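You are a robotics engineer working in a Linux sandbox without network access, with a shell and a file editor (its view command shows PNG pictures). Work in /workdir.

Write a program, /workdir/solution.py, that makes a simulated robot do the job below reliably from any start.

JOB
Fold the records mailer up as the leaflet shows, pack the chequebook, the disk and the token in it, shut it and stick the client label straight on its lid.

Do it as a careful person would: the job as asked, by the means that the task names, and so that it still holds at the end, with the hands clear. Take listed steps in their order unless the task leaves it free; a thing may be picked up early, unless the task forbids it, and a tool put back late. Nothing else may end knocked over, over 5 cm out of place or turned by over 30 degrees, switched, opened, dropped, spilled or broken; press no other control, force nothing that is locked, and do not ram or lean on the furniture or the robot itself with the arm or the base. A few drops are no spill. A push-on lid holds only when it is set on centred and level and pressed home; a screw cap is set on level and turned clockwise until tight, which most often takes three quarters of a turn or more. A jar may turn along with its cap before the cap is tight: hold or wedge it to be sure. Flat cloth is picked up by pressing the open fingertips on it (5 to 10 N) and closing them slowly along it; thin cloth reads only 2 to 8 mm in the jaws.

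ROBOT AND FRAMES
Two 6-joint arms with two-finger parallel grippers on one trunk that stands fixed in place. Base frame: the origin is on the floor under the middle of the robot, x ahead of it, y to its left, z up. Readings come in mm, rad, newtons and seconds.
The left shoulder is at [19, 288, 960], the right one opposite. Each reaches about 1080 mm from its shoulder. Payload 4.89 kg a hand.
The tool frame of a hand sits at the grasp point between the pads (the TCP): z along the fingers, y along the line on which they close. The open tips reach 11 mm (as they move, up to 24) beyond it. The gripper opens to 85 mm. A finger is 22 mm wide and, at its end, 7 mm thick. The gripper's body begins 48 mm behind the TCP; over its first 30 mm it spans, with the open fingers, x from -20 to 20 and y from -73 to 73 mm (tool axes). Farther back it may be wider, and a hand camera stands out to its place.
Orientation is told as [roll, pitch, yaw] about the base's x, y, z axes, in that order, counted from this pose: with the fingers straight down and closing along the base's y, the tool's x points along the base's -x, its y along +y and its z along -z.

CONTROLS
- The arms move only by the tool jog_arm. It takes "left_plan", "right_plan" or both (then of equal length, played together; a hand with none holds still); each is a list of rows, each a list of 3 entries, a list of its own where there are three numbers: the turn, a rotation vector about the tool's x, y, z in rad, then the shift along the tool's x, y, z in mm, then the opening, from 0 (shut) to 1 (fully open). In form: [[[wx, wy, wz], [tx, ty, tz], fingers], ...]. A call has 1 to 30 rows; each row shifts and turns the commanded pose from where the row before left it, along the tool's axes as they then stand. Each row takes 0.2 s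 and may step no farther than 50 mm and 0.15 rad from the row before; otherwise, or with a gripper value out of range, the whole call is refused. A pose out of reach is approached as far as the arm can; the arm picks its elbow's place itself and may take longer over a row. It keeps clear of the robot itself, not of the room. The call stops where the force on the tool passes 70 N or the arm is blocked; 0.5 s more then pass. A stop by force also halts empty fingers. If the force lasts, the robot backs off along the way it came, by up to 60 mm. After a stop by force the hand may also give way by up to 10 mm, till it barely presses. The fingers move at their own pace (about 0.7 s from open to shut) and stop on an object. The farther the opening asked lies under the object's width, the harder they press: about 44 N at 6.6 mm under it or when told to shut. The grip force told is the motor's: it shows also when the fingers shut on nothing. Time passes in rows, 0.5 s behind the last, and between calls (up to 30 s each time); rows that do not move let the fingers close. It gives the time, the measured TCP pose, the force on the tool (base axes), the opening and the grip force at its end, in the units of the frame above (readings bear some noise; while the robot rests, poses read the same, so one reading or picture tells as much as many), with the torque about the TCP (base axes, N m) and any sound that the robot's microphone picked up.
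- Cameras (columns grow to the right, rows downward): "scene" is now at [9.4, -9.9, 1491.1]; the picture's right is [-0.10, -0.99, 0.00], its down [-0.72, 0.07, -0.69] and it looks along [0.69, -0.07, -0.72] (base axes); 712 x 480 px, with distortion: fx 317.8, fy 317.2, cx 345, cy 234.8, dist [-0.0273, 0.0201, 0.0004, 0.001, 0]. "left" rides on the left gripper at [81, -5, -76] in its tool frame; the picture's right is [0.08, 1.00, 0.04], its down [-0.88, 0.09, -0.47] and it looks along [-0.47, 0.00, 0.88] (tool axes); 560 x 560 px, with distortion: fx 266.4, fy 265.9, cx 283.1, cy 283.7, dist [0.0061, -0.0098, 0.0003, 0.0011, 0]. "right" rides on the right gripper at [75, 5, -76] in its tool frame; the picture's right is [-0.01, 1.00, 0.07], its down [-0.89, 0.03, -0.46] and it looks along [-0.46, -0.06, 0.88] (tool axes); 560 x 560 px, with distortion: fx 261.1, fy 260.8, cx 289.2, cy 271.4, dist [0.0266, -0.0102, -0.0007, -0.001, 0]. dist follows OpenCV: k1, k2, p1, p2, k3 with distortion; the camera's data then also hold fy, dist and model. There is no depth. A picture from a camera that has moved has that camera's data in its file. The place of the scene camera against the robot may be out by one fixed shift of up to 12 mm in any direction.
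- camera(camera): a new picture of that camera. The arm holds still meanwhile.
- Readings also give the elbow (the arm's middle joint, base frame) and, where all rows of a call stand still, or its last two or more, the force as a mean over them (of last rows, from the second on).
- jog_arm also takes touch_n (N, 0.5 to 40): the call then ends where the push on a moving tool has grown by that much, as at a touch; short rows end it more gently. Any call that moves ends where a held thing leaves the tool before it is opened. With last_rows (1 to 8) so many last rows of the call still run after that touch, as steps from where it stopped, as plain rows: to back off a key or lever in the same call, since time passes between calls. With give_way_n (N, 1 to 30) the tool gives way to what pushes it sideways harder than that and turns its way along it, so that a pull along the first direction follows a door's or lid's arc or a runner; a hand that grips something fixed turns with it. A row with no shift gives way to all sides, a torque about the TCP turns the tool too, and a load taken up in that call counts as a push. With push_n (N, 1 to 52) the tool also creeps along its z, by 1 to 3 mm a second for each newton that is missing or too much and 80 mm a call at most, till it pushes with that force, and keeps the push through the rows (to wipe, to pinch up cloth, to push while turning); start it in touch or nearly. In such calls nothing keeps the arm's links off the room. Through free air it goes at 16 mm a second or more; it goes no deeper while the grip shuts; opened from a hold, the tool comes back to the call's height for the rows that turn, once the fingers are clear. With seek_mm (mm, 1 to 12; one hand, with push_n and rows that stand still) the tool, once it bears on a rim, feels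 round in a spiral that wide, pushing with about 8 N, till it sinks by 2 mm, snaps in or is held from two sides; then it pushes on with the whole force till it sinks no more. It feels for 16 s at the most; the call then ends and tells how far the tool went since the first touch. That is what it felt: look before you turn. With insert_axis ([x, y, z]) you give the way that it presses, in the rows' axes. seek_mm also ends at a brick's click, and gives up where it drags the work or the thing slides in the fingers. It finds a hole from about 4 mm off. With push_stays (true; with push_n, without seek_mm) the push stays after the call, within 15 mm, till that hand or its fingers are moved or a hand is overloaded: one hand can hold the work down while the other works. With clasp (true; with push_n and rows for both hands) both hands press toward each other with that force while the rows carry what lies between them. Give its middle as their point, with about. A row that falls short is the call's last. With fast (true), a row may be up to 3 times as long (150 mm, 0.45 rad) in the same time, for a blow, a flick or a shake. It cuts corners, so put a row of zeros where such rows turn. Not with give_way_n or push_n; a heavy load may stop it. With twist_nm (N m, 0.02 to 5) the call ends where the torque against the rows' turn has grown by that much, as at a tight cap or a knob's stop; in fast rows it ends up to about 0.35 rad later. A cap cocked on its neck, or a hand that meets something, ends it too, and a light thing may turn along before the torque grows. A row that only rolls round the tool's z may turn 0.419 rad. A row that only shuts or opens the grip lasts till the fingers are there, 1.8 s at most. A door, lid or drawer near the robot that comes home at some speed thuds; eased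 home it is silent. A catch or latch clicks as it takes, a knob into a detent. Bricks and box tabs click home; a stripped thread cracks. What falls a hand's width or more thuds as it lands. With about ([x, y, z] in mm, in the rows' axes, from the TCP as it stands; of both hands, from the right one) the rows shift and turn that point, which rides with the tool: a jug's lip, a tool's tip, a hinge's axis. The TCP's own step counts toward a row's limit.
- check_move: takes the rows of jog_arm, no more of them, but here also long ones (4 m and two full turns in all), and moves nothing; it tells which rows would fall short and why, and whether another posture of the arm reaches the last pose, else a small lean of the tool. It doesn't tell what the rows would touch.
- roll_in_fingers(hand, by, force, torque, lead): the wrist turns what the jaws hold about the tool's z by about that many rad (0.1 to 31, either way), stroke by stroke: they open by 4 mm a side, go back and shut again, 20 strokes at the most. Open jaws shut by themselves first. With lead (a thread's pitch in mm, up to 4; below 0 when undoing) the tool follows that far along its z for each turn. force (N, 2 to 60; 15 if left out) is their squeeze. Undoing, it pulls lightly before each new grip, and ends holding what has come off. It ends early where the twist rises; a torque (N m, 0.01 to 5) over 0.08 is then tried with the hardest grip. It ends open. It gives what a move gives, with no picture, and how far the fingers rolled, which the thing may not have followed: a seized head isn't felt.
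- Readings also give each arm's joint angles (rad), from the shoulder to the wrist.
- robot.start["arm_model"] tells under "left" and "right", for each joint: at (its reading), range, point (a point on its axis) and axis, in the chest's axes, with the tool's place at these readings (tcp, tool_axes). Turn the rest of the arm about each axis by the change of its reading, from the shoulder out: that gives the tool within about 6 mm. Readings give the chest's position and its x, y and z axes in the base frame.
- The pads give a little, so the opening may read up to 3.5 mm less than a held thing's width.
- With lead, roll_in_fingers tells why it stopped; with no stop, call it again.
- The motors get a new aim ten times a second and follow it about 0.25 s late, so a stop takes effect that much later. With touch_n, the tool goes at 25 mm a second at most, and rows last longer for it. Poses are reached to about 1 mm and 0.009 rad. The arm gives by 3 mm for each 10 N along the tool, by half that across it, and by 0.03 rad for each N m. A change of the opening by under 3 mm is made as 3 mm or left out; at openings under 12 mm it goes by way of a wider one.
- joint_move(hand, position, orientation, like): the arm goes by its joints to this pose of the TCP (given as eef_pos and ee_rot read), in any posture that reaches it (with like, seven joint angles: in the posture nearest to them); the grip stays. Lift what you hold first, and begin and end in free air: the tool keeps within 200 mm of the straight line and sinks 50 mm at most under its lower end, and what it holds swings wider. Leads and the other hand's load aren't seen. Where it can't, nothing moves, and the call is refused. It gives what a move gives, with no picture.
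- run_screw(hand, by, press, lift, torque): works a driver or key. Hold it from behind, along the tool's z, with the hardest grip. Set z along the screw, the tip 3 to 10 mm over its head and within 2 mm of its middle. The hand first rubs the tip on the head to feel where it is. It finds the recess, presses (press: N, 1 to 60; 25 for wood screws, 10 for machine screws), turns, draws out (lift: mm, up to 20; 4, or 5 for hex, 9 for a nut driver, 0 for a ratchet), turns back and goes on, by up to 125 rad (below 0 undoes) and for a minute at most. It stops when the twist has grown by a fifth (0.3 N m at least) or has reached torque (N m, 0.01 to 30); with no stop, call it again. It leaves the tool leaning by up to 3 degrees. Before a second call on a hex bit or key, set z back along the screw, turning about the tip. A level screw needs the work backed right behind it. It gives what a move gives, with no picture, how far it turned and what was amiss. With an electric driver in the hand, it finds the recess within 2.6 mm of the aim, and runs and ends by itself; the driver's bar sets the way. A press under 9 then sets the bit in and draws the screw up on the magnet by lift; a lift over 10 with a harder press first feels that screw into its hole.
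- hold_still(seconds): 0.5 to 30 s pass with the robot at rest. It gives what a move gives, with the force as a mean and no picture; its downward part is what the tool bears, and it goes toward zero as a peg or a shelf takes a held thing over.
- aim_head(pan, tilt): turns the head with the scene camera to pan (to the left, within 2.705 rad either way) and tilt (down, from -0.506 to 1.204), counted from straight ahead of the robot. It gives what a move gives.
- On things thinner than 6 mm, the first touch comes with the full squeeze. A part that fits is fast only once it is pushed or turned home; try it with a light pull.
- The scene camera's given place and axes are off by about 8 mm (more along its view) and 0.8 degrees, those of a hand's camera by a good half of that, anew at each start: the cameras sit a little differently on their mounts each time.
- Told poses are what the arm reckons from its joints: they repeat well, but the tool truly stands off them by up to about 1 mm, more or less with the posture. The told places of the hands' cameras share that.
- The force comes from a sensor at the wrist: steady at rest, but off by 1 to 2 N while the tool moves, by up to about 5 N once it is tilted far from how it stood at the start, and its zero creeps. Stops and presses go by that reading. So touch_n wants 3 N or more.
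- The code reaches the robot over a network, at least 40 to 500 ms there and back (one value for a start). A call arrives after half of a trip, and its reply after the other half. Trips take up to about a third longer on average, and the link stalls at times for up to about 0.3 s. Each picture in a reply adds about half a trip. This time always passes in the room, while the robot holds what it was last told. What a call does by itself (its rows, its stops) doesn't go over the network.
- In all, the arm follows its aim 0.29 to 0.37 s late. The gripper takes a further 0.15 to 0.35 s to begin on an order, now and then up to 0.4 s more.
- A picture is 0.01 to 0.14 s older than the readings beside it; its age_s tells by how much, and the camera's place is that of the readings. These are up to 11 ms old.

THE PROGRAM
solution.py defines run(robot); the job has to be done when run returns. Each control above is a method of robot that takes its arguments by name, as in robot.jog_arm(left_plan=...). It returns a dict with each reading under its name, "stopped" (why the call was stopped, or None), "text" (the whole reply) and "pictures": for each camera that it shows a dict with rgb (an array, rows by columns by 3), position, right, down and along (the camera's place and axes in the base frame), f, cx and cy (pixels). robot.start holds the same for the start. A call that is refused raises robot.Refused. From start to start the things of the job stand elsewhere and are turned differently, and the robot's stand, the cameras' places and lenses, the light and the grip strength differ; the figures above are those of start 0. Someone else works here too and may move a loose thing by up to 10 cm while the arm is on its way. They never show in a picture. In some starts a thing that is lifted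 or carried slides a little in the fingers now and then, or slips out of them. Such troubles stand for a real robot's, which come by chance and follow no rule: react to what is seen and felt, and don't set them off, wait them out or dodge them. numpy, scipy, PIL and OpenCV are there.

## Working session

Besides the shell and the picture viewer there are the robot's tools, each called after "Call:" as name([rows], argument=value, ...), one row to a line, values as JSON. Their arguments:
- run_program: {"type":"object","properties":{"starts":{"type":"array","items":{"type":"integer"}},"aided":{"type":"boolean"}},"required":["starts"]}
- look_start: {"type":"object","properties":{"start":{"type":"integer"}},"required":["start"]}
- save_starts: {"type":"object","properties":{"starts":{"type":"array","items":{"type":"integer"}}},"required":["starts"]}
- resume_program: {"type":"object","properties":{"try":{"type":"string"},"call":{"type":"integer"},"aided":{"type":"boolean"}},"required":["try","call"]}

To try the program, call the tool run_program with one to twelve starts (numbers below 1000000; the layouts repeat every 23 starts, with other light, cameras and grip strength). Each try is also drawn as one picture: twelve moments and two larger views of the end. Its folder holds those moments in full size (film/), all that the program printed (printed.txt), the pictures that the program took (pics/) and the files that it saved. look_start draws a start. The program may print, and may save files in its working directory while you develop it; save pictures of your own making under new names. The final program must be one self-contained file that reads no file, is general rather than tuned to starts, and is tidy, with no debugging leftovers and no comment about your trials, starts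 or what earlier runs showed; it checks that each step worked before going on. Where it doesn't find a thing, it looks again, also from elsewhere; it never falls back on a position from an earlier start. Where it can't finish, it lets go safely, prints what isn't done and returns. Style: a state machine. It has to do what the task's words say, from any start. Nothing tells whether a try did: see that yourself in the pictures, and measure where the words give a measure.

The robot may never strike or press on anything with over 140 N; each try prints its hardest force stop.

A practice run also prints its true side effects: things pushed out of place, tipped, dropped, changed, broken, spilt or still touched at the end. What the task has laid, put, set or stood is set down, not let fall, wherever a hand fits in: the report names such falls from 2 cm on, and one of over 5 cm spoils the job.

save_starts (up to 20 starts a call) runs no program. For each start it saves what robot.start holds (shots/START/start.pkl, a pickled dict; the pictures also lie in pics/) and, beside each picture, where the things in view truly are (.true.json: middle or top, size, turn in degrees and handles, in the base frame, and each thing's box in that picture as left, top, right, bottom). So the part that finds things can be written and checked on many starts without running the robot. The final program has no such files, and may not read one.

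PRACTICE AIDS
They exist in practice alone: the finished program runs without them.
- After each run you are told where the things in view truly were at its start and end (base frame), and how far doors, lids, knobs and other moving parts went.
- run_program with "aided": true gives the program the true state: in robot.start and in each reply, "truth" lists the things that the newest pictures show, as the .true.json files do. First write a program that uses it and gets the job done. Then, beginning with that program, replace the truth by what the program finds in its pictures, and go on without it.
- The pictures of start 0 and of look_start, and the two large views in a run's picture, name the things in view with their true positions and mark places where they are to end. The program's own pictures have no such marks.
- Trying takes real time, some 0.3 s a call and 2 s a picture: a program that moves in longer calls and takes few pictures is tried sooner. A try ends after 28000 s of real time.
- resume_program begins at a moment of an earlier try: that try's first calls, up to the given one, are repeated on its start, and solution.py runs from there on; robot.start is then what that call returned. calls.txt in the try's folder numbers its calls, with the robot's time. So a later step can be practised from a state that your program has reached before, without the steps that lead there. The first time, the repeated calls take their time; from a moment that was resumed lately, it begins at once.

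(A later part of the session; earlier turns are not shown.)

Call:
run_program(starts=[71,72,74,75,84,86,87,89,79,83])

```text
start 71: the program ran to its end; ended at 862 s after 409 calls; force stops 0; side effects: none; picture: runs/057_start71/film.png
truly, at the start (base frame, mm): records mailer middle [799.0, -291.0, 740.0], turned -44.0 degrees; chequebook middle [730.0, -24.0, 746.0], turned 120.0 degrees; records mailer inside top [802.0, -288.0, 741.0], turned -44.0 degrees; disk middle [613.0, -78.0, 746.0], turned -136.0 degrees; token middle [705.0, 85.0, 746.0], turned 134.0 degrees; client label middle [1079.0, -345.0, 809.0], turned -40.0 degrees; records mailer left front ear middle [654.0, -277.0, 740.0], turned to -0.0 degrees (shut 90.0, open 0.0); records mailer front wall middle [734.0, -357.0, 740.0], turned to 0.0 degrees (shut 90.0, open 0.0); records mailer left inner wall middle [656.0, -151.0, 740.0], turned to -0.0 degrees (shut 90.0, open 0.0); records mailer left outer wall middle [710.0, -203.0, 740.0], turned to 0.0 degrees (shut 90.0, open 0.0); records mailer left wall top middle [683.0, -177.0, 740.0], turned to -0.0 degrees (shut 90.0, open 0.0); records mailer right front ear middle [817.0, -436.0, 740.0], turned to -0.0 degrees (shut 90.0, open 0.0); records mailer left back ear middle [782.0, -145.0, 740.0], turned to 0.0 degrees (shut 90.0, open 0.0); records mailer left lid wing middle [854.0, -84.0, 740.0], turned to 0.0 degrees (shut 90.0, open 0.0)
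truly, at the end (base frame, mm): client label middle [667.0, -112.0, 809.0], turned -81.0 degrees; records mailer left wall top middle [646.0, -8.0, 809.0], turned to 93.8 degrees (shut 90.0, open 0.0); records mailer right wall top middle [674.0, -181.0, 809.0], turned to 90.2 degrees (shut 90.0, open 0.0); records mailer left lid wing middle [649.0, -15.0, 781.0], turned to 88.7 degrees (shut 90.0, open 0.0); records mailer right lid wing middle [674.0, -173.0, 781.0], turned to 89.2 degrees (shut 90.0, open 0.0); records mailer left outer wall middle [646.0, -5.0, 775.0], turned to 89.6 degrees (shut 90.0, open 0.0); records mailer right outer wall middle [675.0, -184.0, 775.0], turned to 89.6 degrees (shut 90.0, open 0.0); records mailer left inner wall middle [647.0, -11.0, 775.0], turned to 86.0 degrees (shut 90.0, open 0.0); records mailer right inner wall middle [674.0, -177.0, 775.0], turned to 89.2 degrees (shut 90.0, open 0.0); records mailer lid middle [661.0, -94.0, 807.0], turned to 91.5 degrees (shut 90.0, open 0.0); records mailer front wall middle [602.0, -104.0, 774.0], turned to 89.4 degrees (shut 90.0, open 0.0); records mailer tuck flap middle [605.0, -103.0, 773.0], turned to 88.1 degrees (shut 90.0, open 0.0); records mailer back wall middle [718.0, -85.0, 775.0], turned to 90.8 degrees (shut 90.0, open 0.0); blue desk pad middle [862.0, -223.0, 736.0], turned -40.0 degrees
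truly, parts that move: records mailer left front ear turns from 90 (shut) to 0 (open) degrees: -0 at the start, -75.9 to 169.8 on the way, 89.5 at the end; records mailer front wall turns from 90 (shut) to 0 (open) degrees: 0 at the start, 0 to 161.3 on the way, 89.4 at the end; records mailer left inner wall turns from 90 (shut) to 0 (open) degrees: -0 at the start, -0 to 110 on the way, 86 at the end; records mailer left outer wall turns from 90 (shut) to 0 (open) degrees: 0 at the start, 0 to 90.4 on the way, 89.6 at the end; records mailer left wall top turns from 90 (shut) to 0 (open) degrees: -0 at the start, -0 to 99.7 on the way, 93.8 at the end; records mailer right front ear turns from 90 (shut) to 0 (open) degrees: -0 at the start, -75.9 to 171.1 on the way, 89.5 at the end; records mailer left back ear turns from 90 (shut) to 0 (open) degrees: 0 at the start, -51.4 to 165.9 on the way, 89.5 at the end; records mailer left lid wing turns from 90 (shut) to 0 (open) degrees: 0 at the start, 0 to 159.3 on the way, 88.7 at the end
pack: the right hand lost what it held

start 72: the program ran to its end; ended at 771 s after 393 calls; force stops 0; side effects: none; picture: runs/057_start72/film.png
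truly, at the start (base frame, mm): records mailer middle [806.0, -287.0, 750.0], turned -48.0 degrees; chequebook middle [573.0, -12.0, 756.0], turned -35.0 degrees; records mailer inside top [809.0, -285.0, 751.0], turned -48.0 degrees; disk middle [827.0, 7.0, 757.0], turned -19.0 degrees; token middle [719.0, 108.0, 756.0], turned -41.0 degrees; client label middle [1079.0, -349.0, 819.0], turned -42.0 degrees; records mailer left front ear middle [661.0, -264.0, 750.0], turned to -0.0 degrees (shut 90.0, open 0.0); records mailer front wall middle [736.0, -349.0, 750.0], turned to 0.0 degrees (shut 90.0, open 0.0); records mailer right front ear middle [812.0, -434.0, 750.0], turned to -0.0 degrees (shut 90.0, open 0.0); records mailer left outer wall middle [722.0, -194.0, 750.0], turned to 0.0 degrees (shut 90.0, open 0.0); records mailer left wall top middle [697.0, -165.0, 750.0], turned to -0.0 degrees (shut 90.0, open 0.0); records mailer left inner wall middle [672.0, -137.0, 750.0], turned to -0.0 degrees (shut 90.0, open 0.0); records mailer right outer wall middle [889.0, -381.0, 750.0], turned to 0.0 degrees (shut 90.0, open 0.0); records mailer left back ear middle [799.0, -141.0, 750.0], turned to 0.0 degrees (shut 90.0, open 0.0); records mailer right wall top middle [914.0, -409.0, 750.0], turned to -0.0 degrees (shut 90.0, open 0.0); blue desk pad middle [865.0, -221.0, 746.0], turned -42.0 degrees
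truly, at the end (base frame, mm): client label middle [677.0, -102.0, 819.0], turned -86.0 degrees; records mailer right wall top middle [678.0, -172.0, 819.0], turned to 91.1 degrees (shut 90.0, open 0.0); records mailer left wall top middle [665.0, 3.0, 819.0], turned to 93.5 degrees (shut 90.0, open 0.0); records mailer right lid wing middle [679.0, -164.0, 791.0], turned to 89.2 degrees (shut 90.0, open 0.0); records mailer left lid wing middle [667.0, -4.0, 791.0], turned to 88.9 degrees (shut 90.0, open 0.0); records mailer right outer wall middle [678.0, -175.0, 785.0], turned to 89.6 degrees (shut 90.0, open 0.0); records mailer left outer wall middle [665.0, 7.0, 785.0], turned to 89.6 degrees (shut 90.0, open 0.0); records mailer right inner wall middle [678.0, -168.0, 785.0], turned to 88.3 degrees (shut 90.0, open 0.0); records mailer left inner wall middle [666.0, 0.0, 785.0], turned to 86.2 degrees (shut 90.0, open 0.0); records mailer lid middle [672.0, -84.0, 817.0], turned to 91.5 degrees (shut 90.0, open 0.0); records mailer front wall middle [613.0, -89.0, 784.0], turned to 89.4 degrees (shut 90.0, open 0.0); records mailer tuck flap middle [616.0, -88.0, 783.0], turned to 88.1 degrees (shut 90.0, open 0.0); records mailer back wall middle [730.0, -80.0, 785.0], turned to 90.8 degrees (shut 90.0, open 0.0); blue desk pad middle [866.0, -221.0, 746.0], turned -42.0 degrees
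truly, parts that move: records mailer left front ear turns from 90 (shut) to 0 (open) degrees: -0 at the start, -36.8 to 172 on the way, 89.5 at the end; records mailer front wall turns from 90 (shut) to 0 (open) degrees: 0 at the start, 0 to 161.2 on the way, 89.4 at the end; records mailer right front ear turns from 90 (shut) to 0 (open) degrees: -0 at the start, -75.7 to 172 on the way, 89.5 at the end; records mailer left outer wall turns from 90 (shut) to 0 (open) degrees: 0 at the start, 0 to 90.4 on the way, 89.6 at the end; records mailer left wall top turns from 90 (shut) to 0 (open) degrees: -0 at the start, -0 to 99.7 on the way, 93.5 at the end; records mailer left inner wall turns from 90 (shut) to 0 (open) degrees: -0 at the start, -0 to 110.4 on the way, 86.2 at the end; records mailer right outer wall turns from 90 (shut) to 0 (open) degrees: 0 at the start, 0 to 90.4 on the way, 89.6 at the end; records mailer left back ear turns from 90 (shut) to 0 (open) degrees: 0 at the start, -53.8 to 163.9 on the way, 89.5 at the end

start 74: the program ran to its end; ended at 785 s after 389 calls; force stops 0; side effects: none; picture: runs/057_start74/film.png
truly, at the start (base frame, mm): records mailer middle [746.0, -463.0, 731.0], turned -50.0 degrees; chequebook middle [686.0, -57.0, 737.0], turned -5.0 degrees; records mailer inside top [749.0, -460.0, 732.0], turned -50.0 degrees; disk middle [545.0, -120.0, 736.0], turned 176.0 degrees; token middle [785.0, -152.0, 737.0], turned 27.0 degrees; client label middle [1008.0, -567.0, 800.0], turned -50.0 degrees; records mailer front wall middle [675.0, -523.0, 731.0], turned to 0.0 degrees (shut 90.0, open 0.0); records mailer left front ear middle [602.0, -435.0, 731.0], turned to -0.0 degrees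 (shut 90.0, open 0.0); records mailer right front ear middle [749.0, -609.0, 731.0], turned to -0.0 degrees (shut 90.0, open 0.0); records mailer left outer wall middle [665.0, -366.0, 731.0], turned to -0.0 degrees (shut 90.0, open 0.0); records mailer left wall top middle [641.0, -338.0, 731.0], turned to -0.0 degrees (shut 90.0, open 0.0); records mailer left inner wall middle [617.0, -309.0, 731.0], turned to -0.0 degrees (shut 90.0, open 0.0); records mailer right outer wall middle [827.0, -559.0, 731.0], turned to 0.0 degrees (shut 90.0, open 0.0); blue desk pad middle [816.0, -408.0, 727.0], turned -50.0 degrees; records mailer back wall middle [818.0, -402.0, 731.0], turned to -0.0 degrees (shut 90.0, open 0.0); records mailer right wall top middle [851.0, -588.0, 731.0], turned to -0.0 degrees (shut 90.0, open 0.0)
truly, at the end (base frame, mm): client label middle [644.0, -268.0, 800.0], turned -91.0 degrees; records mailer right wall top middle [639.0, -336.0, 800.0], turned to 90.1 degrees (shut 90.0, open 0.0); records mailer left wall top middle [643.0, -160.0, 800.0], turned to 94.0 degrees (shut 90.0, open 0.0); records mailer right lid wing middle [640.0, -328.0, 772.0], turned to 89.2 degrees (shut 90.0, open 0.0); records mailer left lid wing middle [644.0, -168.0, 772.0], turned to 89.1 degrees (shut 90.0, open 0.0); records mailer right outer wall middle [638.0, -339.0, 766.0], turned to 89.6 degrees (shut 90.0, open 0.0); records mailer left outer wall middle [643.0, -157.0, 766.0], turned to 89.6 degrees (shut 90.0, open 0.0); records mailer right inner wall middle [639.0, -332.0, 766.0], turned to 89.3 degrees (shut 90.0, open 0.0); records mailer left inner wall middle [643.0, -164.0, 766.0], turned to 85.5 degrees (shut 90.0, open 0.0); records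 mailer lid middle [641.0, -248.0, 798.0], turned to 91.5 degrees (shut 90.0, open 0.0); records mailer front wall middle [581.0, -247.0, 765.0], turned to 89.4 degrees (shut 90.0, open 0.0); records mailer tuck flap middle [584.0, -247.0, 764.0], turned to 88.1 degrees (shut 90.0, open 0.0); records mailer back wall middle [699.0, -249.0, 766.0], turned to 90.8 degrees (shut 90.0, open 0.0); blue desk pad middle [816.0, -409.0, 727.0], turned -50.0 degrees
truly, parts that move: records mailer front wall turns from 90 (shut) to 0 (open) degrees: 0 at the start, 0 to 161.4 on the way, 89.4 at the end; records mailer left front ear turns from 90 (shut) to 0 (open) degrees: -0 at the start, -77.7 to 170.6 on the way, 89.5 at the end; records mailer right front ear turns from 90 (shut) to 0 (open) degrees: -0 at the start, -77.7 to 171.5 on the way, 89.5 at the end; records mailer left outer wall turns from 90 (shut) to 0 (open) degrees: -0 at the start, -0 to 90.4 on the way, 89.6 at the end; records mailer left wall top turns from 90 (shut) to 0 (open) degrees: -0 at the start, -0 to 97.8 on the way, 94 at the end; records mailer left inner wall turns from 90 (shut) to 0 (open) degrees: -0 at the start, -0 to 109 on the way, 85.5 at the end; records mailer right outer wall turns from 90 (shut) to 0 (open) degrees: 0 at the start, 0 to 90.3 on the way, 89.6 at the end; records mailer back wall turns from 90 (shut) to 0 (open) degrees: -0 at the start, -0.6 to 161 on the way, 90.8 at the end

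start 75: the program ran to its end; ended at 906 s after 423 calls; force stops 0; side effects: none; picture: runs/057_start75/film.png
truly, at the start (base frame, mm): records mailer middle [813.0, -333.0, 738.0], turned -20.0 degrees; chequebook middle [693.0, 60.0, 745.0], turned -140.0 degrees; records mailer inside top [815.0, -329.0, 740.0], turned -20.0 degrees; disk middle [518.0, -89.0, 744.0], turned -139.0 degrees; token middle [788.0, 31.0, 745.0], turned -38.0 degrees; client label middle [1088.0, -377.0, 807.0], turned -39.0 degrees; records mailer left front ear middle [675.0, -382.0, 738.0], turned to -0.0 degrees (shut 90.0, open 0.0); records mailer left inner wall middle [624.0, -266.0, 738.0], turned to -0.0 degrees (shut 90.0, open 0.0); records mailer left wall top middle [659.0, -278.0, 738.0], turned to -0.0 degrees (shut 90.0, open 0.0); records mailer left outer wall middle [695.0, -291.0, 738.0], turned to 0.0 degrees (shut 90.0, open 0.0); records mailer front wall middle [782.0, -421.0, 738.0], turned to 0.0 degrees (shut 90.0, open 0.0); records mailer left back ear middle [737.0, -208.0, 738.0], turned to 0.0 degrees (shut 90.0, open 0.0)
truly, at the end (base frame, mm): client label middle [663.0, -149.0, 807.0], turned -83.0 degrees; records mailer left wall top middle [645.0, -44.0, 807.0], turned to 94.1 degrees (shut 90.0, open 0.0); records mailer right wall top middle [669.0, -218.0, 807.0], turned to 90.3 degrees (shut 90.0, open 0.0); records mailer left lid wing middle [648.0, -52.0, 779.0], turned to 88.8 degrees (shut 90.0, open 0.0); records mailer right lid wing middle [669.0, -210.0, 779.0], turned to 89.2 degrees (shut 90.0, open 0.0); records mailer left outer wall middle [645.0, -41.0, 773.0], turned to 89.6 degrees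 (shut 90.0, open 0.0); records mailer right outer wall middle [669.0, -222.0, 773.0], turned to 89.6 degrees (shut 90.0, open 0.0); records mailer left inner wall middle [646.0, -48.0, 773.0], turned to 85.7 degrees (shut 90.0, open 0.0); records mailer right inner wall middle [668.0, -214.0, 773.0], turned to 89.1 degrees (shut 90.0, open 0.0); records mailer lid middle [658.0, -131.0, 805.0], turned to 91.5 degrees (shut 90.0, open 0.0); records mailer front wall middle [598.0, -139.0, 773.0], turned to 89.3 degrees (shut 90.0, open 0.0); records mailer tuck flap middle [601.0, -139.0, 772.0], turned to 88.1 degrees (shut 90.0, open 0.0); records mailer back wall middle [715.0, -124.0, 773.0], turned to 90.8 degrees (shut 90.0, open 0.0); blue desk pad middle [869.0, -258.0, 735.0], turned -39.0 degrees
truly, parts that move: records mailer left front ear turns from 90 (shut) to 0 (open) degrees: -0 at the start, -74.8 to 171.5 on the way, 89.5 at the end; records mailer left inner wall turns from 90 (shut) to 0 (open) degrees: -0 at the start, -0 to 110.4 on the way, 85.7 at the end; records mailer left wall top turns from 90 (shut) to 0 (open) degrees: -0 at the start, -0 to 99.6 on the way, 94.1 at the end; records mailer left outer wall turns from 90 (shut) to 0 (open) degrees: 0 at the start, 0 to 90.4 on the way, 89.6 at the end; records mailer front wall turns from 90 (shut) to 0 (open) degrees: 0 at the start, 0 to 161 on the way, 89.3 at the end; records mailer left back ear turns from 90 (shut) to 0 (open) degrees: 0 at the start, -59.3 to 165.7 on the way, 89.5 at the end; records mailer back wall turns from 90 (shut) to 0 (open) degrees: -0 at the start, -0.5 to 156.9 on the way, 90.8 at the end; records mailer left lid wing turns from 90 (shut) to 0 (open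) degrees: 0 at the start, 0 to 160.2 on the way, 88.8 at the end
clear_space: the right hand lost what it held
pack: the fingers have not got down beside the disk
pack: the fingers have not got down beside the disk

start 84: the program ran to its end; ended at 734 s after 387 calls; force stops 0; side effects: none; picture: runs/057_start84/film.png
truly, at the start (base frame, mm): records mailer middle [795.0, -454.0, 735.0], turned -38.0 degrees; chequebook middle [700.0, -131.0, 742.0], turned 111.0 degrees; records mailer inside top [797.0, -451.0, 737.0], turned -38.0 degrees; disk middle [668.0, -33.0, 741.0], turned -53.0 degrees; token middle [770.0, -70.0, 742.0], turned 80.0 degrees; client label middle [1061.0, -524.0, 805.0], turned -45.0 degrees; records mailer left front ear middle [648.0, -457.0, 735.0], turned to -0.0 degrees (shut 90.0, open 0.0); records mailer front wall middle [738.0, -528.0, 735.0], turned to 0.0 degrees (shut 90.0, open 0.0); records mailer left outer wall middle [695.0, -377.0, 735.0], turned to 0.0 degrees (shut 90.0, open 0.0); records mailer left wall top middle [665.0, -354.0, 735.0], turned to -0.0 degrees (shut 90.0, open 0.0); records mailer left inner wall middle [636.0, -331.0, 735.0], turned to -0.0 degrees (shut 90.0, open 0.0); records mailer right front ear middle [828.0, -597.0, 735.0], turned to -0.0 degrees (shut 90.0, open 0.0); records mailer left back ear middle [761.0, -312.0, 735.0], turned to 0.0 degrees (shut 90.0, open 0.0); records mailer back wall middle [852.0, -380.0, 735.0], turned to -0.0 degrees (shut 90.0, open 0.0); blue desk pad middle [855.0, -384.0, 732.0], turned -45.0 degrees; records mailer right outer wall middle [894.0, -531.0, 735.0], turned to 0.0 degrees (shut 90.0, open 0.0)
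truly, at the end (base frame, mm): client label middle [667.0, -260.0, 804.0], turned -86.0 degrees; records mailer right wall top middle [666.0, -330.0, 804.0], turned to 90.6 degrees (shut 90.0, open 0.0); records mailer left wall top middle [655.0, -155.0, 804.0], turned to 93.9 degrees (shut 90.0, open 0.0); records mailer right front ear middle [633.0, -332.0, 769.0], turned to 89.5 degrees (shut 90.0, open 0.0); records mailer right lid wing middle [667.0, -322.0, 776.0], turned to 89.2 degrees (shut 90.0, open 0.0); records mailer left lid wing middle [657.0, -162.0, 776.0], turned to 89.1 degrees (shut 90.0, open 0.0); records mailer right outer wall middle [666.0, -333.0, 770.0], turned to 89.6 degrees (shut 90.0, open 0.0); records mailer left outer wall middle [655.0, -151.0, 770.0], turned to 89.6 degrees (shut 90.0, open 0.0); records mailer right inner wall middle [666.0, -326.0, 770.0], turned to 88.8 degrees (shut 90.0, open 0.0); records mailer left inner wall middle [656.0, -159.0, 770.0], turned to 85.5 degrees (shut 90.0, open 0.0); records mailer lid middle [661.0, -242.0, 802.0], turned to 91.5 degrees (shut 90.0, open 0.0); records mailer front wall middle [601.0, -246.0, 770.0], turned to 89.4 degrees (shut 90.0, open 0.0); records mailer tuck flap middle [604.0, -246.0, 769.0], turned to 88.1 degrees (shut 90.0, open 0.0); records mailer back wall middle [719.0, -239.0, 770.0], turned to 90.8 degrees (shut 90.0, open 0.0); blue desk pad middle [855.0, -385.0, 732.0], turned -45.0 degrees
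truly, parts that move: records mailer left front ear turns from 90 (shut) to 0 (open) degrees: -0 at the start, -77.8 to 172 on the way, 89.5 at the end; records mailer front wall turns from 90 (shut) to 0 (open) degrees: 0 at the start, 0 to 161.3 on the way, 89.4 at the end; records mailer left outer wall turns from 90 (shut) to 0 (open) degrees: 0 at the start, 0 to 90.4 on the way, 89.6 at the end; records mailer left wall top turns from 90 (shut) to 0 (open) degrees: -0 at the start, -0 to 94.4 on the way, 93.9 at the end; records mailer left inner wall turns from 90 (shut) to 0 (open) degrees: -0 at the start, -0 to 109.4 on the way, 85.5 at the end; records mailer right front ear turns from 90 (shut) to 0 (open) degrees: -0 at the start, -77.8 to 168.8 on the way, 89.5 at the end; records mailer left back ear turns from 90 (shut) to 0 (open) degrees: 0 at the start, -76.3 to 168.2 on the way, 89.5 at the end; records mailer back wall turns from 90 (shut) to 0 (open) degrees: -0 at the start, -0.4 to 160.9 on the way, 90.8 at the end

start 86: the program ran to its end; ended at 478 s after 251 calls; force stops 0; side effects: none; picture: runs/057_start86/film.png
truly, at the start (base frame, mm): records mailer middle [790.0, -317.0, 738.0], turned -35.0 degrees; chequebook middle [735.0, -46.0, 744.0], turned -30.0 degrees; records mailer inside top [792.0, -313.0, 739.0], turned -35.0 degrees; disk middle [577.0, -46.0, 745.0], turned -87.0 degrees; token middle [725.0, 77.0, 744.0], turned 27.0 degrees; client label middle [1065.0, -371.0, 807.0], turned -40.0 degrees; records mailer left front ear middle [644.0, -326.0, 738.0], turned to -0.0 degrees (shut 90.0, open 0.0); records mailer front wall middle [736.0, -393.0, 738.0], turned to 0.0 degrees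 (shut 90.0, open 0.0); records mailer right front ear middle [829.0, -458.0, 738.0], turned to -0.0 degrees (shut 90.0, open 0.0); records mailer left outer wall middle [688.0, -244.0, 738.0], turned to 0.0 degrees (shut 90.0, open 0.0); records mailer left wall top middle [657.0, -222.0, 738.0], turned to -0.0 degrees (shut 90.0, open 0.0); records mailer left inner wall middle [627.0, -200.0, 738.0], turned to -0.0 degrees (shut 90.0, open 0.0); records mailer right outer wall middle [892.0, -389.0, 738.0], turned to 0.0 degrees (shut 90.0, open 0.0); records mailer left back ear middle [751.0, -176.0, 738.0], turned to 0.0 degrees (shut 90.0, open 0.0); records mailer back wall middle [844.0, -240.0, 738.0], turned to -0.0 degrees (shut 90.0, open 0.0); blue desk pad middle [848.0, -248.0, 734.0], turned -40.0 degrees
truly, at the end (base frame, mm): records mailer middle [646.0, -108.0, 738.0], turned -84.0 degrees; chequebook middle [340.0, -67.0, 740.0], turned 50.0 degrees; records mailer inside top [650.0, -108.0, 739.0], turned -84.0 degrees; disk middle [404.0, 11.0, 741.0], turned -130.0 degrees; token middle [460.0, 79.0, 740.0], turned 50.0 degrees; client label middle [1065.0, -371.0, 807.0], turned -40.0 degrees; records mailer left front ear middle [597.0, -30.0, 775.0], turned to 99.7 degrees (shut 90.0, open 0.0); records mailer right front ear middle [617.0, -201.0, 775.0], turned to 87.1 degrees (shut 90.0, open 0.0); records mailer left lid wing middle [765.0, 11.0, 840.0], turned to 0.3 degrees (shut 90.0, open 0.0); records mailer right lid wing middle [788.0, -198.0, 840.0], turned to 0.5 degrees (shut 90.0, open 0.0); records mailer left back ear middle [687.0, -18.0, 779.0], turned to 94.6 degrees (shut 90.0, open 0.0); records mailer right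 back ear middle [706.0, -190.0, 779.0], turned to 88.7 degrees (shut 90.0, open 0.0); records mailer left wall top middle [627.0, 54.0, 738.0], turned to -0.0 degrees (shut 90.0, open 0.0); records mailer left inner wall middle [623.0, 91.0, 738.0], turned to -0.0 degrees (shut 90.0, open 0.0); records mailer right wall top middle [664.0, -270.0, 738.0], turned to -0.0 degrees (shut 90.0, open 0.0); records mailer right inner wall middle [668.0, -307.0, 738.0], turned to -0.0 degrees (shut 90.0, open 0.0)
truly, parts that move: records mailer left front ear turns from 90 (shut) to 0 (open) degrees: -0 at the start, -78.2 to 172 on the way, 99.7 at the end; records mailer front wall turns from 90 (shut) to 0 (open) degrees: 0 at the start, 0 to 161.5 on the way, 79.7 at the end; records mailer right front ear turns from 90 (shut) to 0 (open) degrees: -0 at the start, -78.2 to 169.1 on the way, 87.1 at the end; records mailer left outer wall turns from 90 (shut) to 0 (open) degrees: 0 at the start, 0 to 0.7 on the way, 0 at the end; records mailer left wall top turns from 90 (shut) to 0 (open) degrees: -0 at the start, -0 to -0 on the way, -0 at the end; records mailer left inner wall turns from 90 (shut) to 0 (open) degrees: -0 at the start, -0 to -0 on the way, -0 at the end; records mailer right outer wall turns from 90 (shut) to 0 (open) degrees: 0 at the start, 0 to 1.9 on the way, 0.2 at the end; records mailer left back ear turns from 90 (shut) to 0 (open) degrees: 0 at the start, -75.7 to 166.3 on the way, 94.6 at the end
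fold_left_ears: the left front ear has not stayed folded
fold_left_ears: the left front ear has not stayed folded
fold_left_ears: the left front ear has not stayed folded
fold_left_ears: the left front ear has not stayed folded
fold_left_ears: the left front ear has not stayed folded
fold_left_ears: the left front ear has not stayed folded
Not done: fold the mailer, pack the chequebook, pack the disk, pack the token, shut the mailer, stick the label on

start 87: the program ran to its end; ended at 801 s after 386 calls; force stops 0; side effects: none; picture: runs/057_start87/film.png
truly, at the start (base frame, mm): records mailer middle [767.0, -358.0, 750.0], turned -57.0 degrees; chequebook middle [773.0, -20.0, 756.0], turned -72.0 degrees; records mailer inside top [770.0, -356.0, 751.0], turned -57.0 degrees; disk middle [527.0, -90.0, 757.0], turned -100.0 degrees; token middle [675.0, -11.0, 756.0], turned 37.0 degrees; client label middle [1036.0, -447.0, 819.0], turned -47.0 degrees; records mailer left front ear middle [628.0, -312.0, 750.0], turned to -0.0 degrees (shut 90.0, open 0.0); records mailer front wall middle [689.0, -408.0, 750.0], turned to 0.0 degrees (shut 90.0, open 0.0); records mailer left outer wall middle [699.0, -252.0, 750.0], turned to 0.0 degrees (shut 90.0, open 0.0); records mailer left wall top middle [679.0, -221.0, 750.0], turned to -0.0 degrees (shut 90.0, open 0.0); records mailer left inner wall middle [658.0, -189.0, 750.0], turned to -0.0 degrees (shut 90.0, open 0.0); records mailer right front ear middle [751.0, -503.0, 750.0], turned to -0.0 degrees (shut 90.0, open 0.0)
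truly, at the end (base frame, mm): client label middle [662.0, -161.0, 819.0], turned -92.0 degrees; records mailer right wall top middle [653.0, -230.0, 819.0], turned to 89.9 degrees (shut 90.0, open 0.0); records mailer left wall top middle [659.0, -55.0, 819.0], turned to 93.6 degrees (shut 90.0, open 0.0); records mailer right lid wing middle [655.0, -223.0, 791.0], turned to 89.2 degrees (shut 90.0, open 0.0); records mailer left lid wing middle [660.0, -63.0, 791.0], turned to 88.9 degrees (shut 90.0, open 0.0); records mailer right outer wall middle [653.0, -234.0, 784.0], turned to 89.6 degrees (shut 90.0, open 0.0); records mailer left outer wall middle [659.0, -52.0, 784.0], turned to 89.6 degrees (shut 90.0, open 0.0); records mailer right inner wall middle [653.0, -226.0, 785.0], turned to 89.5 degrees (shut 90.0, open 0.0); records mailer left inner wall middle [659.0, -59.0, 784.0], turned to 86.1 degrees (shut 90.0, open 0.0); records mailer lid middle [657.0, -143.0, 816.0], turned to 91.5 degrees (shut 90.0, open 0.0); records mailer front wall middle [597.0, -141.0, 784.0], turned to 89.4 degrees (shut 90.0, open 0.0); records mailer tuck flap middle [600.0, -141.0, 783.0], turned to 88.1 degrees (shut 90.0, open 0.0); records mailer back wall middle [714.0, -145.0, 784.0], turned to 90.8 degrees (shut 90.0, open 0.0); blue desk pad middle [838.0, -298.0, 746.0], turned -47.0 degrees
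truly, parts that move: records mailer left front ear turns from 90 (shut) to 0 (open) degrees: -0 at the start, -77.7 to 171.2 on the way, 89.5 at the end; records mailer front wall turns from 90 (shut) to 0 (open) degrees: 0 at the start, 0 to 161.6 on the way, 89.4 at the end; records mailer left outer wall turns from 90 (shut) to 0 (open) degrees: 0 at the start, 0 to 90.4 on the way, 89.6 at the end; records mailer left wall top turns from 90 (shut) to 0 (open) degrees: -0 at the start, -0.1 to 97.7 on the way, 93.6 at the end; records mailer left inner wall turns from 90 (shut) to 0 (open) degrees: -0 at the start, -0 to 109 on the way, 86.1 at the end; records mailer right front ear turns from 90 (shut) to 0 (open) degrees: -0 at the start, -77.7 to 172 on the way, 89.5 at the end; records mailer left back ear turns from 90 (shut) to 0 (open) degrees: 0 at the start, -49.8 to 166.3 on the way, 89.5 at the end; records mailer back wall turns from 90 (shut) to 0 (open) degrees: -0 at the start, -0.5 to 154.1 on the way, 90.8 at the end

start 89: the program ran to its end; ended at 788 s after 397 calls; force stops 0; side effects: none; picture: runs/057_start89/film.png
truly, at the start (base frame, mm): records mailer middle [810.0, -427.0, 734.0], turned -49.0 degrees; chequebook middle [818.0, -116.0, 740.0], turned 62.0 degrees; records mailer inside top [813.0, -425.0, 736.0], turned -49.0 degrees; disk middle [558.0, -117.0, 741.0], turned 6.0 degrees; token middle [732.0, -41.0, 741.0], turned 153.0 degrees; client label middle [1022.0, -527.0, 803.0], turned -50.0 degrees; records mailer left front ear middle [666.0, -401.0, 734.0], turned to -0.0 degrees (shut 90.0, open 0.0); records mailer front wall middle [739.0, -488.0, 734.0], turned to 0.0 degrees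 (shut 90.0, open 0.0); records mailer left wall top middle [703.0, -304.0, 734.0], turned to -0.0 degrees (shut 90.0, open 0.0); records mailer left inner wall middle [679.0, -276.0, 734.0], turned to -0.0 degrees (shut 90.0, open 0.0); records mailer left outer wall middle [728.0, -332.0, 734.0], turned to 0.0 degrees (shut 90.0, open 0.0); records mailer right front ear middle [815.0, -574.0, 734.0], turned to -0.0 degrees (shut 90.0, open 0.0); blue desk pad middle [829.0, -369.0, 731.0], turned -50.0 degrees; records mailer left back ear middle [805.0, -281.0, 734.0], turned to 0.0 degrees (shut 90.0, open 0.0)
truly, at the end (base frame, mm): client label middle [653.0, -219.0, 803.0], turned -94.0 degrees; records mailer right wall top middle [643.0, -286.0, 803.0], turned to 89.7 degrees (shut 90.0, open 0.0); records mailer left wall top middle [657.0, -111.0, 803.0], turned to 93.4 degrees (shut 90.0, open 0.0); records mailer left lid wing middle [657.0, -119.0, 775.0], turned to 89.1 degrees (shut 90.0, open 0.0); records mailer right lid wing middle [645.0, -278.0, 775.0], turned to 89.2 degrees (shut 90.0, open 0.0); records mailer right outer wall middle [643.0, -289.0, 769.0], turned to 89.6 degrees (shut 90.0, open 0.0); records mailer left outer wall middle [657.0, -107.0, 769.0], turned to 89.6 degrees (shut 90.0, open 0.0); records mailer right inner wall middle [643.0, -282.0, 769.0], turned to 89.7 degrees (shut 90.0, open 0.0); records mailer left inner wall middle [656.0, -115.0, 769.0], turned to 86.0 degrees (shut 90.0, open 0.0); records mailer lid middle [650.0, -198.0, 801.0], turned to 91.5 degrees (shut 90.0, open 0.0); records mailer front wall middle [591.0, -194.0, 768.0], turned to 89.4 degrees (shut 90.0, open 0.0); records mailer tuck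 flap middle [594.0, -194.0, 767.0], turned to 88.1 degrees (shut 90.0, open 0.0); records mailer back wall middle [708.0, -203.0, 769.0], turned to 90.8 degrees (shut 90.0, open 0.0); blue desk pad middle [830.0, -370.0, 731.0], turned -50.0 degrees
truly, parts that move: records mailer left front ear turns from 90 (shut) to 0 (open) degrees: -0 at the start, -74.9 to 171.4 on the way, 89.5 at the end; records mailer front wall turns from 90 (shut) to 0 (open) degrees: 0 at the start, 0 to 161 on the way, 89.4 at the end; records mailer left wall top turns from 90 (shut) to 0 (open) degrees: -0 at the start, -0 to 98.9 on the way, 93.4 at the end; records mailer left inner wall turns from 90 (shut) to 0 (open) degrees: -0 at the start, -0 to 114.3 on the way, 86 at the end; records mailer left outer wall turns from 90 (shut) to 0 (open) degrees: 0 at the start, 0 to 90.4 on the way, 89.6 at the end; records mailer right front ear turns from 90 (shut) to 0 (open) degrees: -0 at the start, -74.9 to 172 on the way, 89.5 at the end; records mailer left back ear turns from 90 (shut) to 0 (open) degrees: 0 at the start, -64.1 to 163.4 on the way, 89.5 at the end; records mailer back wall turns from 90 (shut) to 0 (open) degrees: -0 at the start, -0.5 to 158.4 on the way, 90.8 at the end

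start 79: the program ran to its end; ended at 765 s after 386 calls; force stops 0; side effects: none; picture: runs/057_start79/film.png
truly, at the start (base frame, mm): records mailer middle [807.0, -385.0, 736.0], turned -31.0 degrees; chequebook middle [756.0, -114.0, 742.0], turned -125.0 degrees; records mailer inside top [809.0, -381.0, 737.0], turned -31.0 degrees; disk middle [540.0, -222.0, 742.0], turned -28.0 degrees; token middle [696.0, -9.0, 742.0], turned -120.0 degrees; client label middle [1083.0, -437.0, 805.0], turned -41.0 degrees; records mailer left front ear middle [662.0, -405.0, 736.0], turned to -0.0 degrees (shut 90.0, open 0.0); records mailer left wall top middle [667.0, -300.0, 736.0], turned to -0.0 degrees (shut 90.0, open 0.0); records mailer left inner wall middle [635.0, -281.0, 736.0], turned to -0.0 degrees (shut 90.0, open 0.0); records mailer left outer wall middle [699.0, -320.0, 736.0], turned to 0.0 degrees (shut 90.0, open 0.0); records mailer front wall middle [758.0, -464.0, 736.0], turned to 0.0 degrees (shut 90.0, open 0.0); records mailer left back ear middle [757.0, -247.0, 736.0], turned to 0.0 degrees (shut 90.0, open 0.0)
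truly, at the end (base frame, mm): client label middle [680.0, -196.0, 804.0], turned -84.0 degrees; records mailer right wall top middle [684.0, -265.0, 805.0], turned to 92.1 degrees (shut 90.0, open 0.0); records mailer left wall top middle [666.0, -90.0, 805.0], turned to 93.8 degrees (shut 90.0, open 0.0); records mailer right lid wing middle [685.0, -257.0, 777.0], turned to 89.2 degrees (shut 90.0, open 0.0); records mailer right outer wall middle [684.0, -268.0, 771.0], turned to 89.6 degrees (shut 90.0, open 0.0); records mailer left lid wing middle [668.0, -98.0, 777.0], turned to 88.7 degrees (shut 90.0, open 0.0); records mailer left outer wall middle [666.0, -87.0, 771.0], turned to 89.6 degrees (shut 90.0, open 0.0); records mailer right inner wall middle [684.0, -261.0, 771.0], turned to 87.3 degrees (shut 90.0, open 0.0); records mailer left inner wall middle [666.0, -94.0, 770.0], turned to 86.1 degrees (shut 90.0, open 0.0); records mailer lid middle [676.0, -177.0, 803.0], turned to 91.5 degrees (shut 90.0, open 0.0); records mailer front wall middle [616.0, -184.0, 770.0], turned to 89.4 degrees (shut 90.0, open 0.0); records mailer tuck flap middle [619.0, -183.0, 769.0], turned to 88.1 degrees (shut 90.0, open 0.0); records mailer back wall middle [733.0, -171.0, 771.0], turned to 90.8 degrees (shut 90.0, open 0.0); blue desk pad middle [869.0, -310.0, 732.0], turned -41.0 degrees
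truly, parts that move: records mailer left front ear turns from 90 (shut) to 0 (open) degrees: -0 at the start, -77.9 to 170.3 on the way, 89.5 at the end; records mailer left wall top turns from 90 (shut) to 0 (open) degrees: -0 at the start, -0 to 97.7 on the way, 93.8 at the end; records mailer left inner wall turns from 90 (shut) to 0 (open) degrees: -0 at the start, -0 to 109.5 on the way, 86.1 at the end; records mailer left outer wall turns from 90 (shut) to 0 (open) degrees: 0 at the start, 0 to 90.4 on the way, 89.6 at the end; records mailer front wall turns from 90 (shut) to 0 (open) degrees: 0 at the start, 0 to 161.4 on the way, 89.4 at the end; records mailer left back ear turns from 90 (shut) to 0 (open) degrees: 0 at the start, -75.6 to 167.8 on the way, 89.5 at the end; records mailer back wall turns from 90 (shut) to 0 (open) degrees: -0 at the start, -0.5 to 160.7 on the way, 90.8 at the end; records mailer left lid wing turns from 90 (shut) to 0 (open) degrees: 0 at the start, 0 to 160.3 on the way, 88.7 at the end

start 83: the program ran to its end; ended at 850 s after 415 calls; force stops 0; side effects: none; picture: runs/057_start83/film.png
truly, at the start (base frame, mm): records mailer middle [802.0, -279.0, 743.0], turned -46.0 degrees; chequebook middle [595.0, -4.0, 749.0], turned 6.0 degrees; records mailer inside top [805.0, -276.0, 744.0], turned -46.0 degrees; disk middle [813.0, 84.0, 749.0], turned -26.0 degrees; token middle [735.0, -13.0, 749.0], turned 158.0 degrees; client label middle [1075.0, -343.0, 812.0], turned -43.0 degrees; records mailer left front ear middle [657.0, -262.0, 743.0], turned to -0.0 degrees (shut 90.0, open 0.0); records mailer front wall middle [736.0, -344.0, 743.0], turned to 0.0 degrees (shut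 90.0, open 0.0); records mailer left outer wall middle [715.0, -189.0, 743.0], turned to 0.0 degrees (shut 90.0, open 0.0); records mailer left wall top middle [688.0, -162.0, 743.0], turned to -0.0 degrees (shut 90.0, open 0.0); records mailer left inner wall middle [662.0, -135.0, 743.0], turned to -0.0 degrees (shut 90.0, open 0.0); records mailer right front ear middle [816.0, -425.0, 743.0], turned to -0.0 degrees (shut 90.0, open 0.0); records mailer left back ear middle [789.0, -133.0, 743.0], turned to 0.0 degrees (shut 90.0, open 0.0); records mailer right outer wall middle [890.0, -369.0, 743.0], turned to 0.0 degrees (shut 90.0, open 0.0); records mailer back wall middle [869.0, -213.0, 743.0], turned to -0.0 degrees (shut 90.0, open 0.0); blue desk pad middle [865.0, -209.0, 739.0], turned -43.0 degrees
truly, at the end (base frame, mm): client label middle [668.0, -84.0, 811.0], turned -88.0 degrees; records mailer left wall top middle [660.0, 21.0, 811.0], turned to 93.5 degrees (shut 90.0, open 0.0); records mailer right wall top middle [669.0, -154.0, 812.0], turned to 90.4 degrees (shut 90.0, open 0.0); records mailer left lid wing middle [662.0, 13.0, 784.0], turned to 89.1 degrees (shut 90.0, open 0.0); records mailer right lid wing middle [670.0, -146.0, 784.0], turned to 89.2 degrees (shut 90.0, open 0.0); records mailer left outer wall middle [660.0, 24.0, 777.0], turned to 89.6 degrees (shut 90.0, open 0.0); records mailer right outer wall middle [669.0, -157.0, 777.0], turned to 89.6 degrees (shut 90.0, open 0.0); records mailer left inner wall middle [660.0, 17.0, 777.0], turned to 85.9 degrees (shut 90.0, open 0.0); records mailer right inner wall middle [669.0, -150.0, 778.0], turned to 89.0 degrees (shut 90.0, open 0.0); records mailer lid middle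 [665.0, -66.0, 809.0], turned to 91.5 degrees (shut 90.0, open 0.0); records mailer front wall middle [605.0, -69.0, 777.0], turned to 89.6 degrees (shut 90.0, open 0.0); records mailer tuck flap middle [608.0, -69.0, 776.0], turned to 88.1 degrees (shut 90.0, open 0.0); records mailer back wall middle [723.0, -64.0, 777.0], turned to 90.8 degrees (shut 90.0, open 0.0); blue desk pad middle [866.0, -209.0, 739.0], turned -43.0 degrees
truly, parts that move: records mailer left front ear turns from 90 (shut) to 0 (open) degrees: -0 at the start, -78 to 172 on the way, 89.5 at the end; records mailer front wall turns from 90 (shut) to 0 (open) degrees: 0 at the start, 0 to 161.5 on the way, 89.6 at the end; records mailer left outer wall turns from 90 (shut) to 0 (open) degrees: 0 at the start, 0 to 90.4 on the way, 89.6 at the end; records mailer left wall top turns from 90 (shut) to 0 (open) degrees: -0 at the start, -0 to 98.1 on the way, 93.5 at the end; records mailer left inner wall turns from 90 (shut) to 0 (open) degrees: -0 at the start, -0 to 115.9 on the way, 85.9 at the end; records mailer right front ear turns from 90 (shut) to 0 (open) degrees: -0 at the start, -78 to 170.9 on the way, 89.5 at the end; records mailer left back ear turns from 90 (shut) to 0 (open) degrees: 0 at the start, -64.4 to 167.1 on the way, 89.5 at the end; records mailer right outer wall turns from 90 (shut) to 0 (open) degrees: 0 at the start, 0 to 90.4 on the way, 89.6 at the end
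shut_lid: the lid has not stayed down
```

```bash
cd /workdir && cp -r src tmp/src_057 && ls runs/057_start86 runs/057_start86/pics | head -150 && cat runs/057_start86/printed.txt
```

```text
runs/057_start86:
calls.txt
film
film.png
pics
printed.txt
solution.py

runs/057_start86/pics:
000_left.json
000_left.png
000_right.json
000_right.png
000_scene.json
000_scene.png
001_scene.json
001_scene.png
005_right.json
005_right.png
007_right.json
007_right.png
010_right.json
010_right.png
014_left.json
014_left.png
016_left.json
016_left.png
019_scene.json
019_scene.png
024_right.json
024_right.png
026_right.json
026_right.png
040_right.json
040_right.png
052_right.json
052_right.png
068_right.json
068_right.png
069_scene.json
069_scene.png
103_scene.json
103_scene.png
104_left.json
104_left.png
105_right.json
105_right.png
119_scene.json
119_scene.png
120_left.json
120_left.png
121_right.json
121_right.png
135_scene.json
135_scene.png
136_left.json
136_left.png
137_right.json
137_right.png
154_scene.json
154_scene.png
155_left.json
155_left.png
156_right.json
156_right.png
168_scene.json
168_scene.png
169_left.json
169_left.png
170_right.json
170_right.png
176_scene.json
176_scene.png
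177_left.json
177_left.png
178_right.json
178_right.png
190_scene.json
190_scene.png
191_left.json
191_left.png
192_right.json
192_right.png
198_scene.json
198_scene.png
199_left.json
199_left.png
200_right.json
200_right.png
212_scene.json
212_scene.png
213_left.json
213_left.png
214_right.json
214_right.png
221_scene.json
221_scene.png
222_left.json
222_left.png
223_right.json
223_right.png
235_scene.json
235_scene.png
236_left.json
236_left.png
237_right.json
237_right.png
243_scene.json
243_scene.png
244_left.json
244_left.png
245_right.json
245_right.png
257_scene.json
257_scene.png
258_left.json
258_left.png
259_right.json
259_right.png
265_scene.json
265_scene.png
266_left.json
266_left.png
267_right.json
267_right.png
279_scene.json
279_scene.png
280_left.json
280_left.png
281_right.json
281_right.png
fold_left_ears: the left front ear has not stayed folded
fold_left_ears: the left front ear has not stayed folded
fold_left_ears: the left front ear has not stayed folded
fold_left_ears: the left front ear has not stayed folded
fold_left_ears: the left front ear has not stayed folded
fold_left_ears: the left front ear has not stayed folded
Not done: fold the mailer, pack the chequebook, pack the disk, pack the token, shut the mailer, stick the label on
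```

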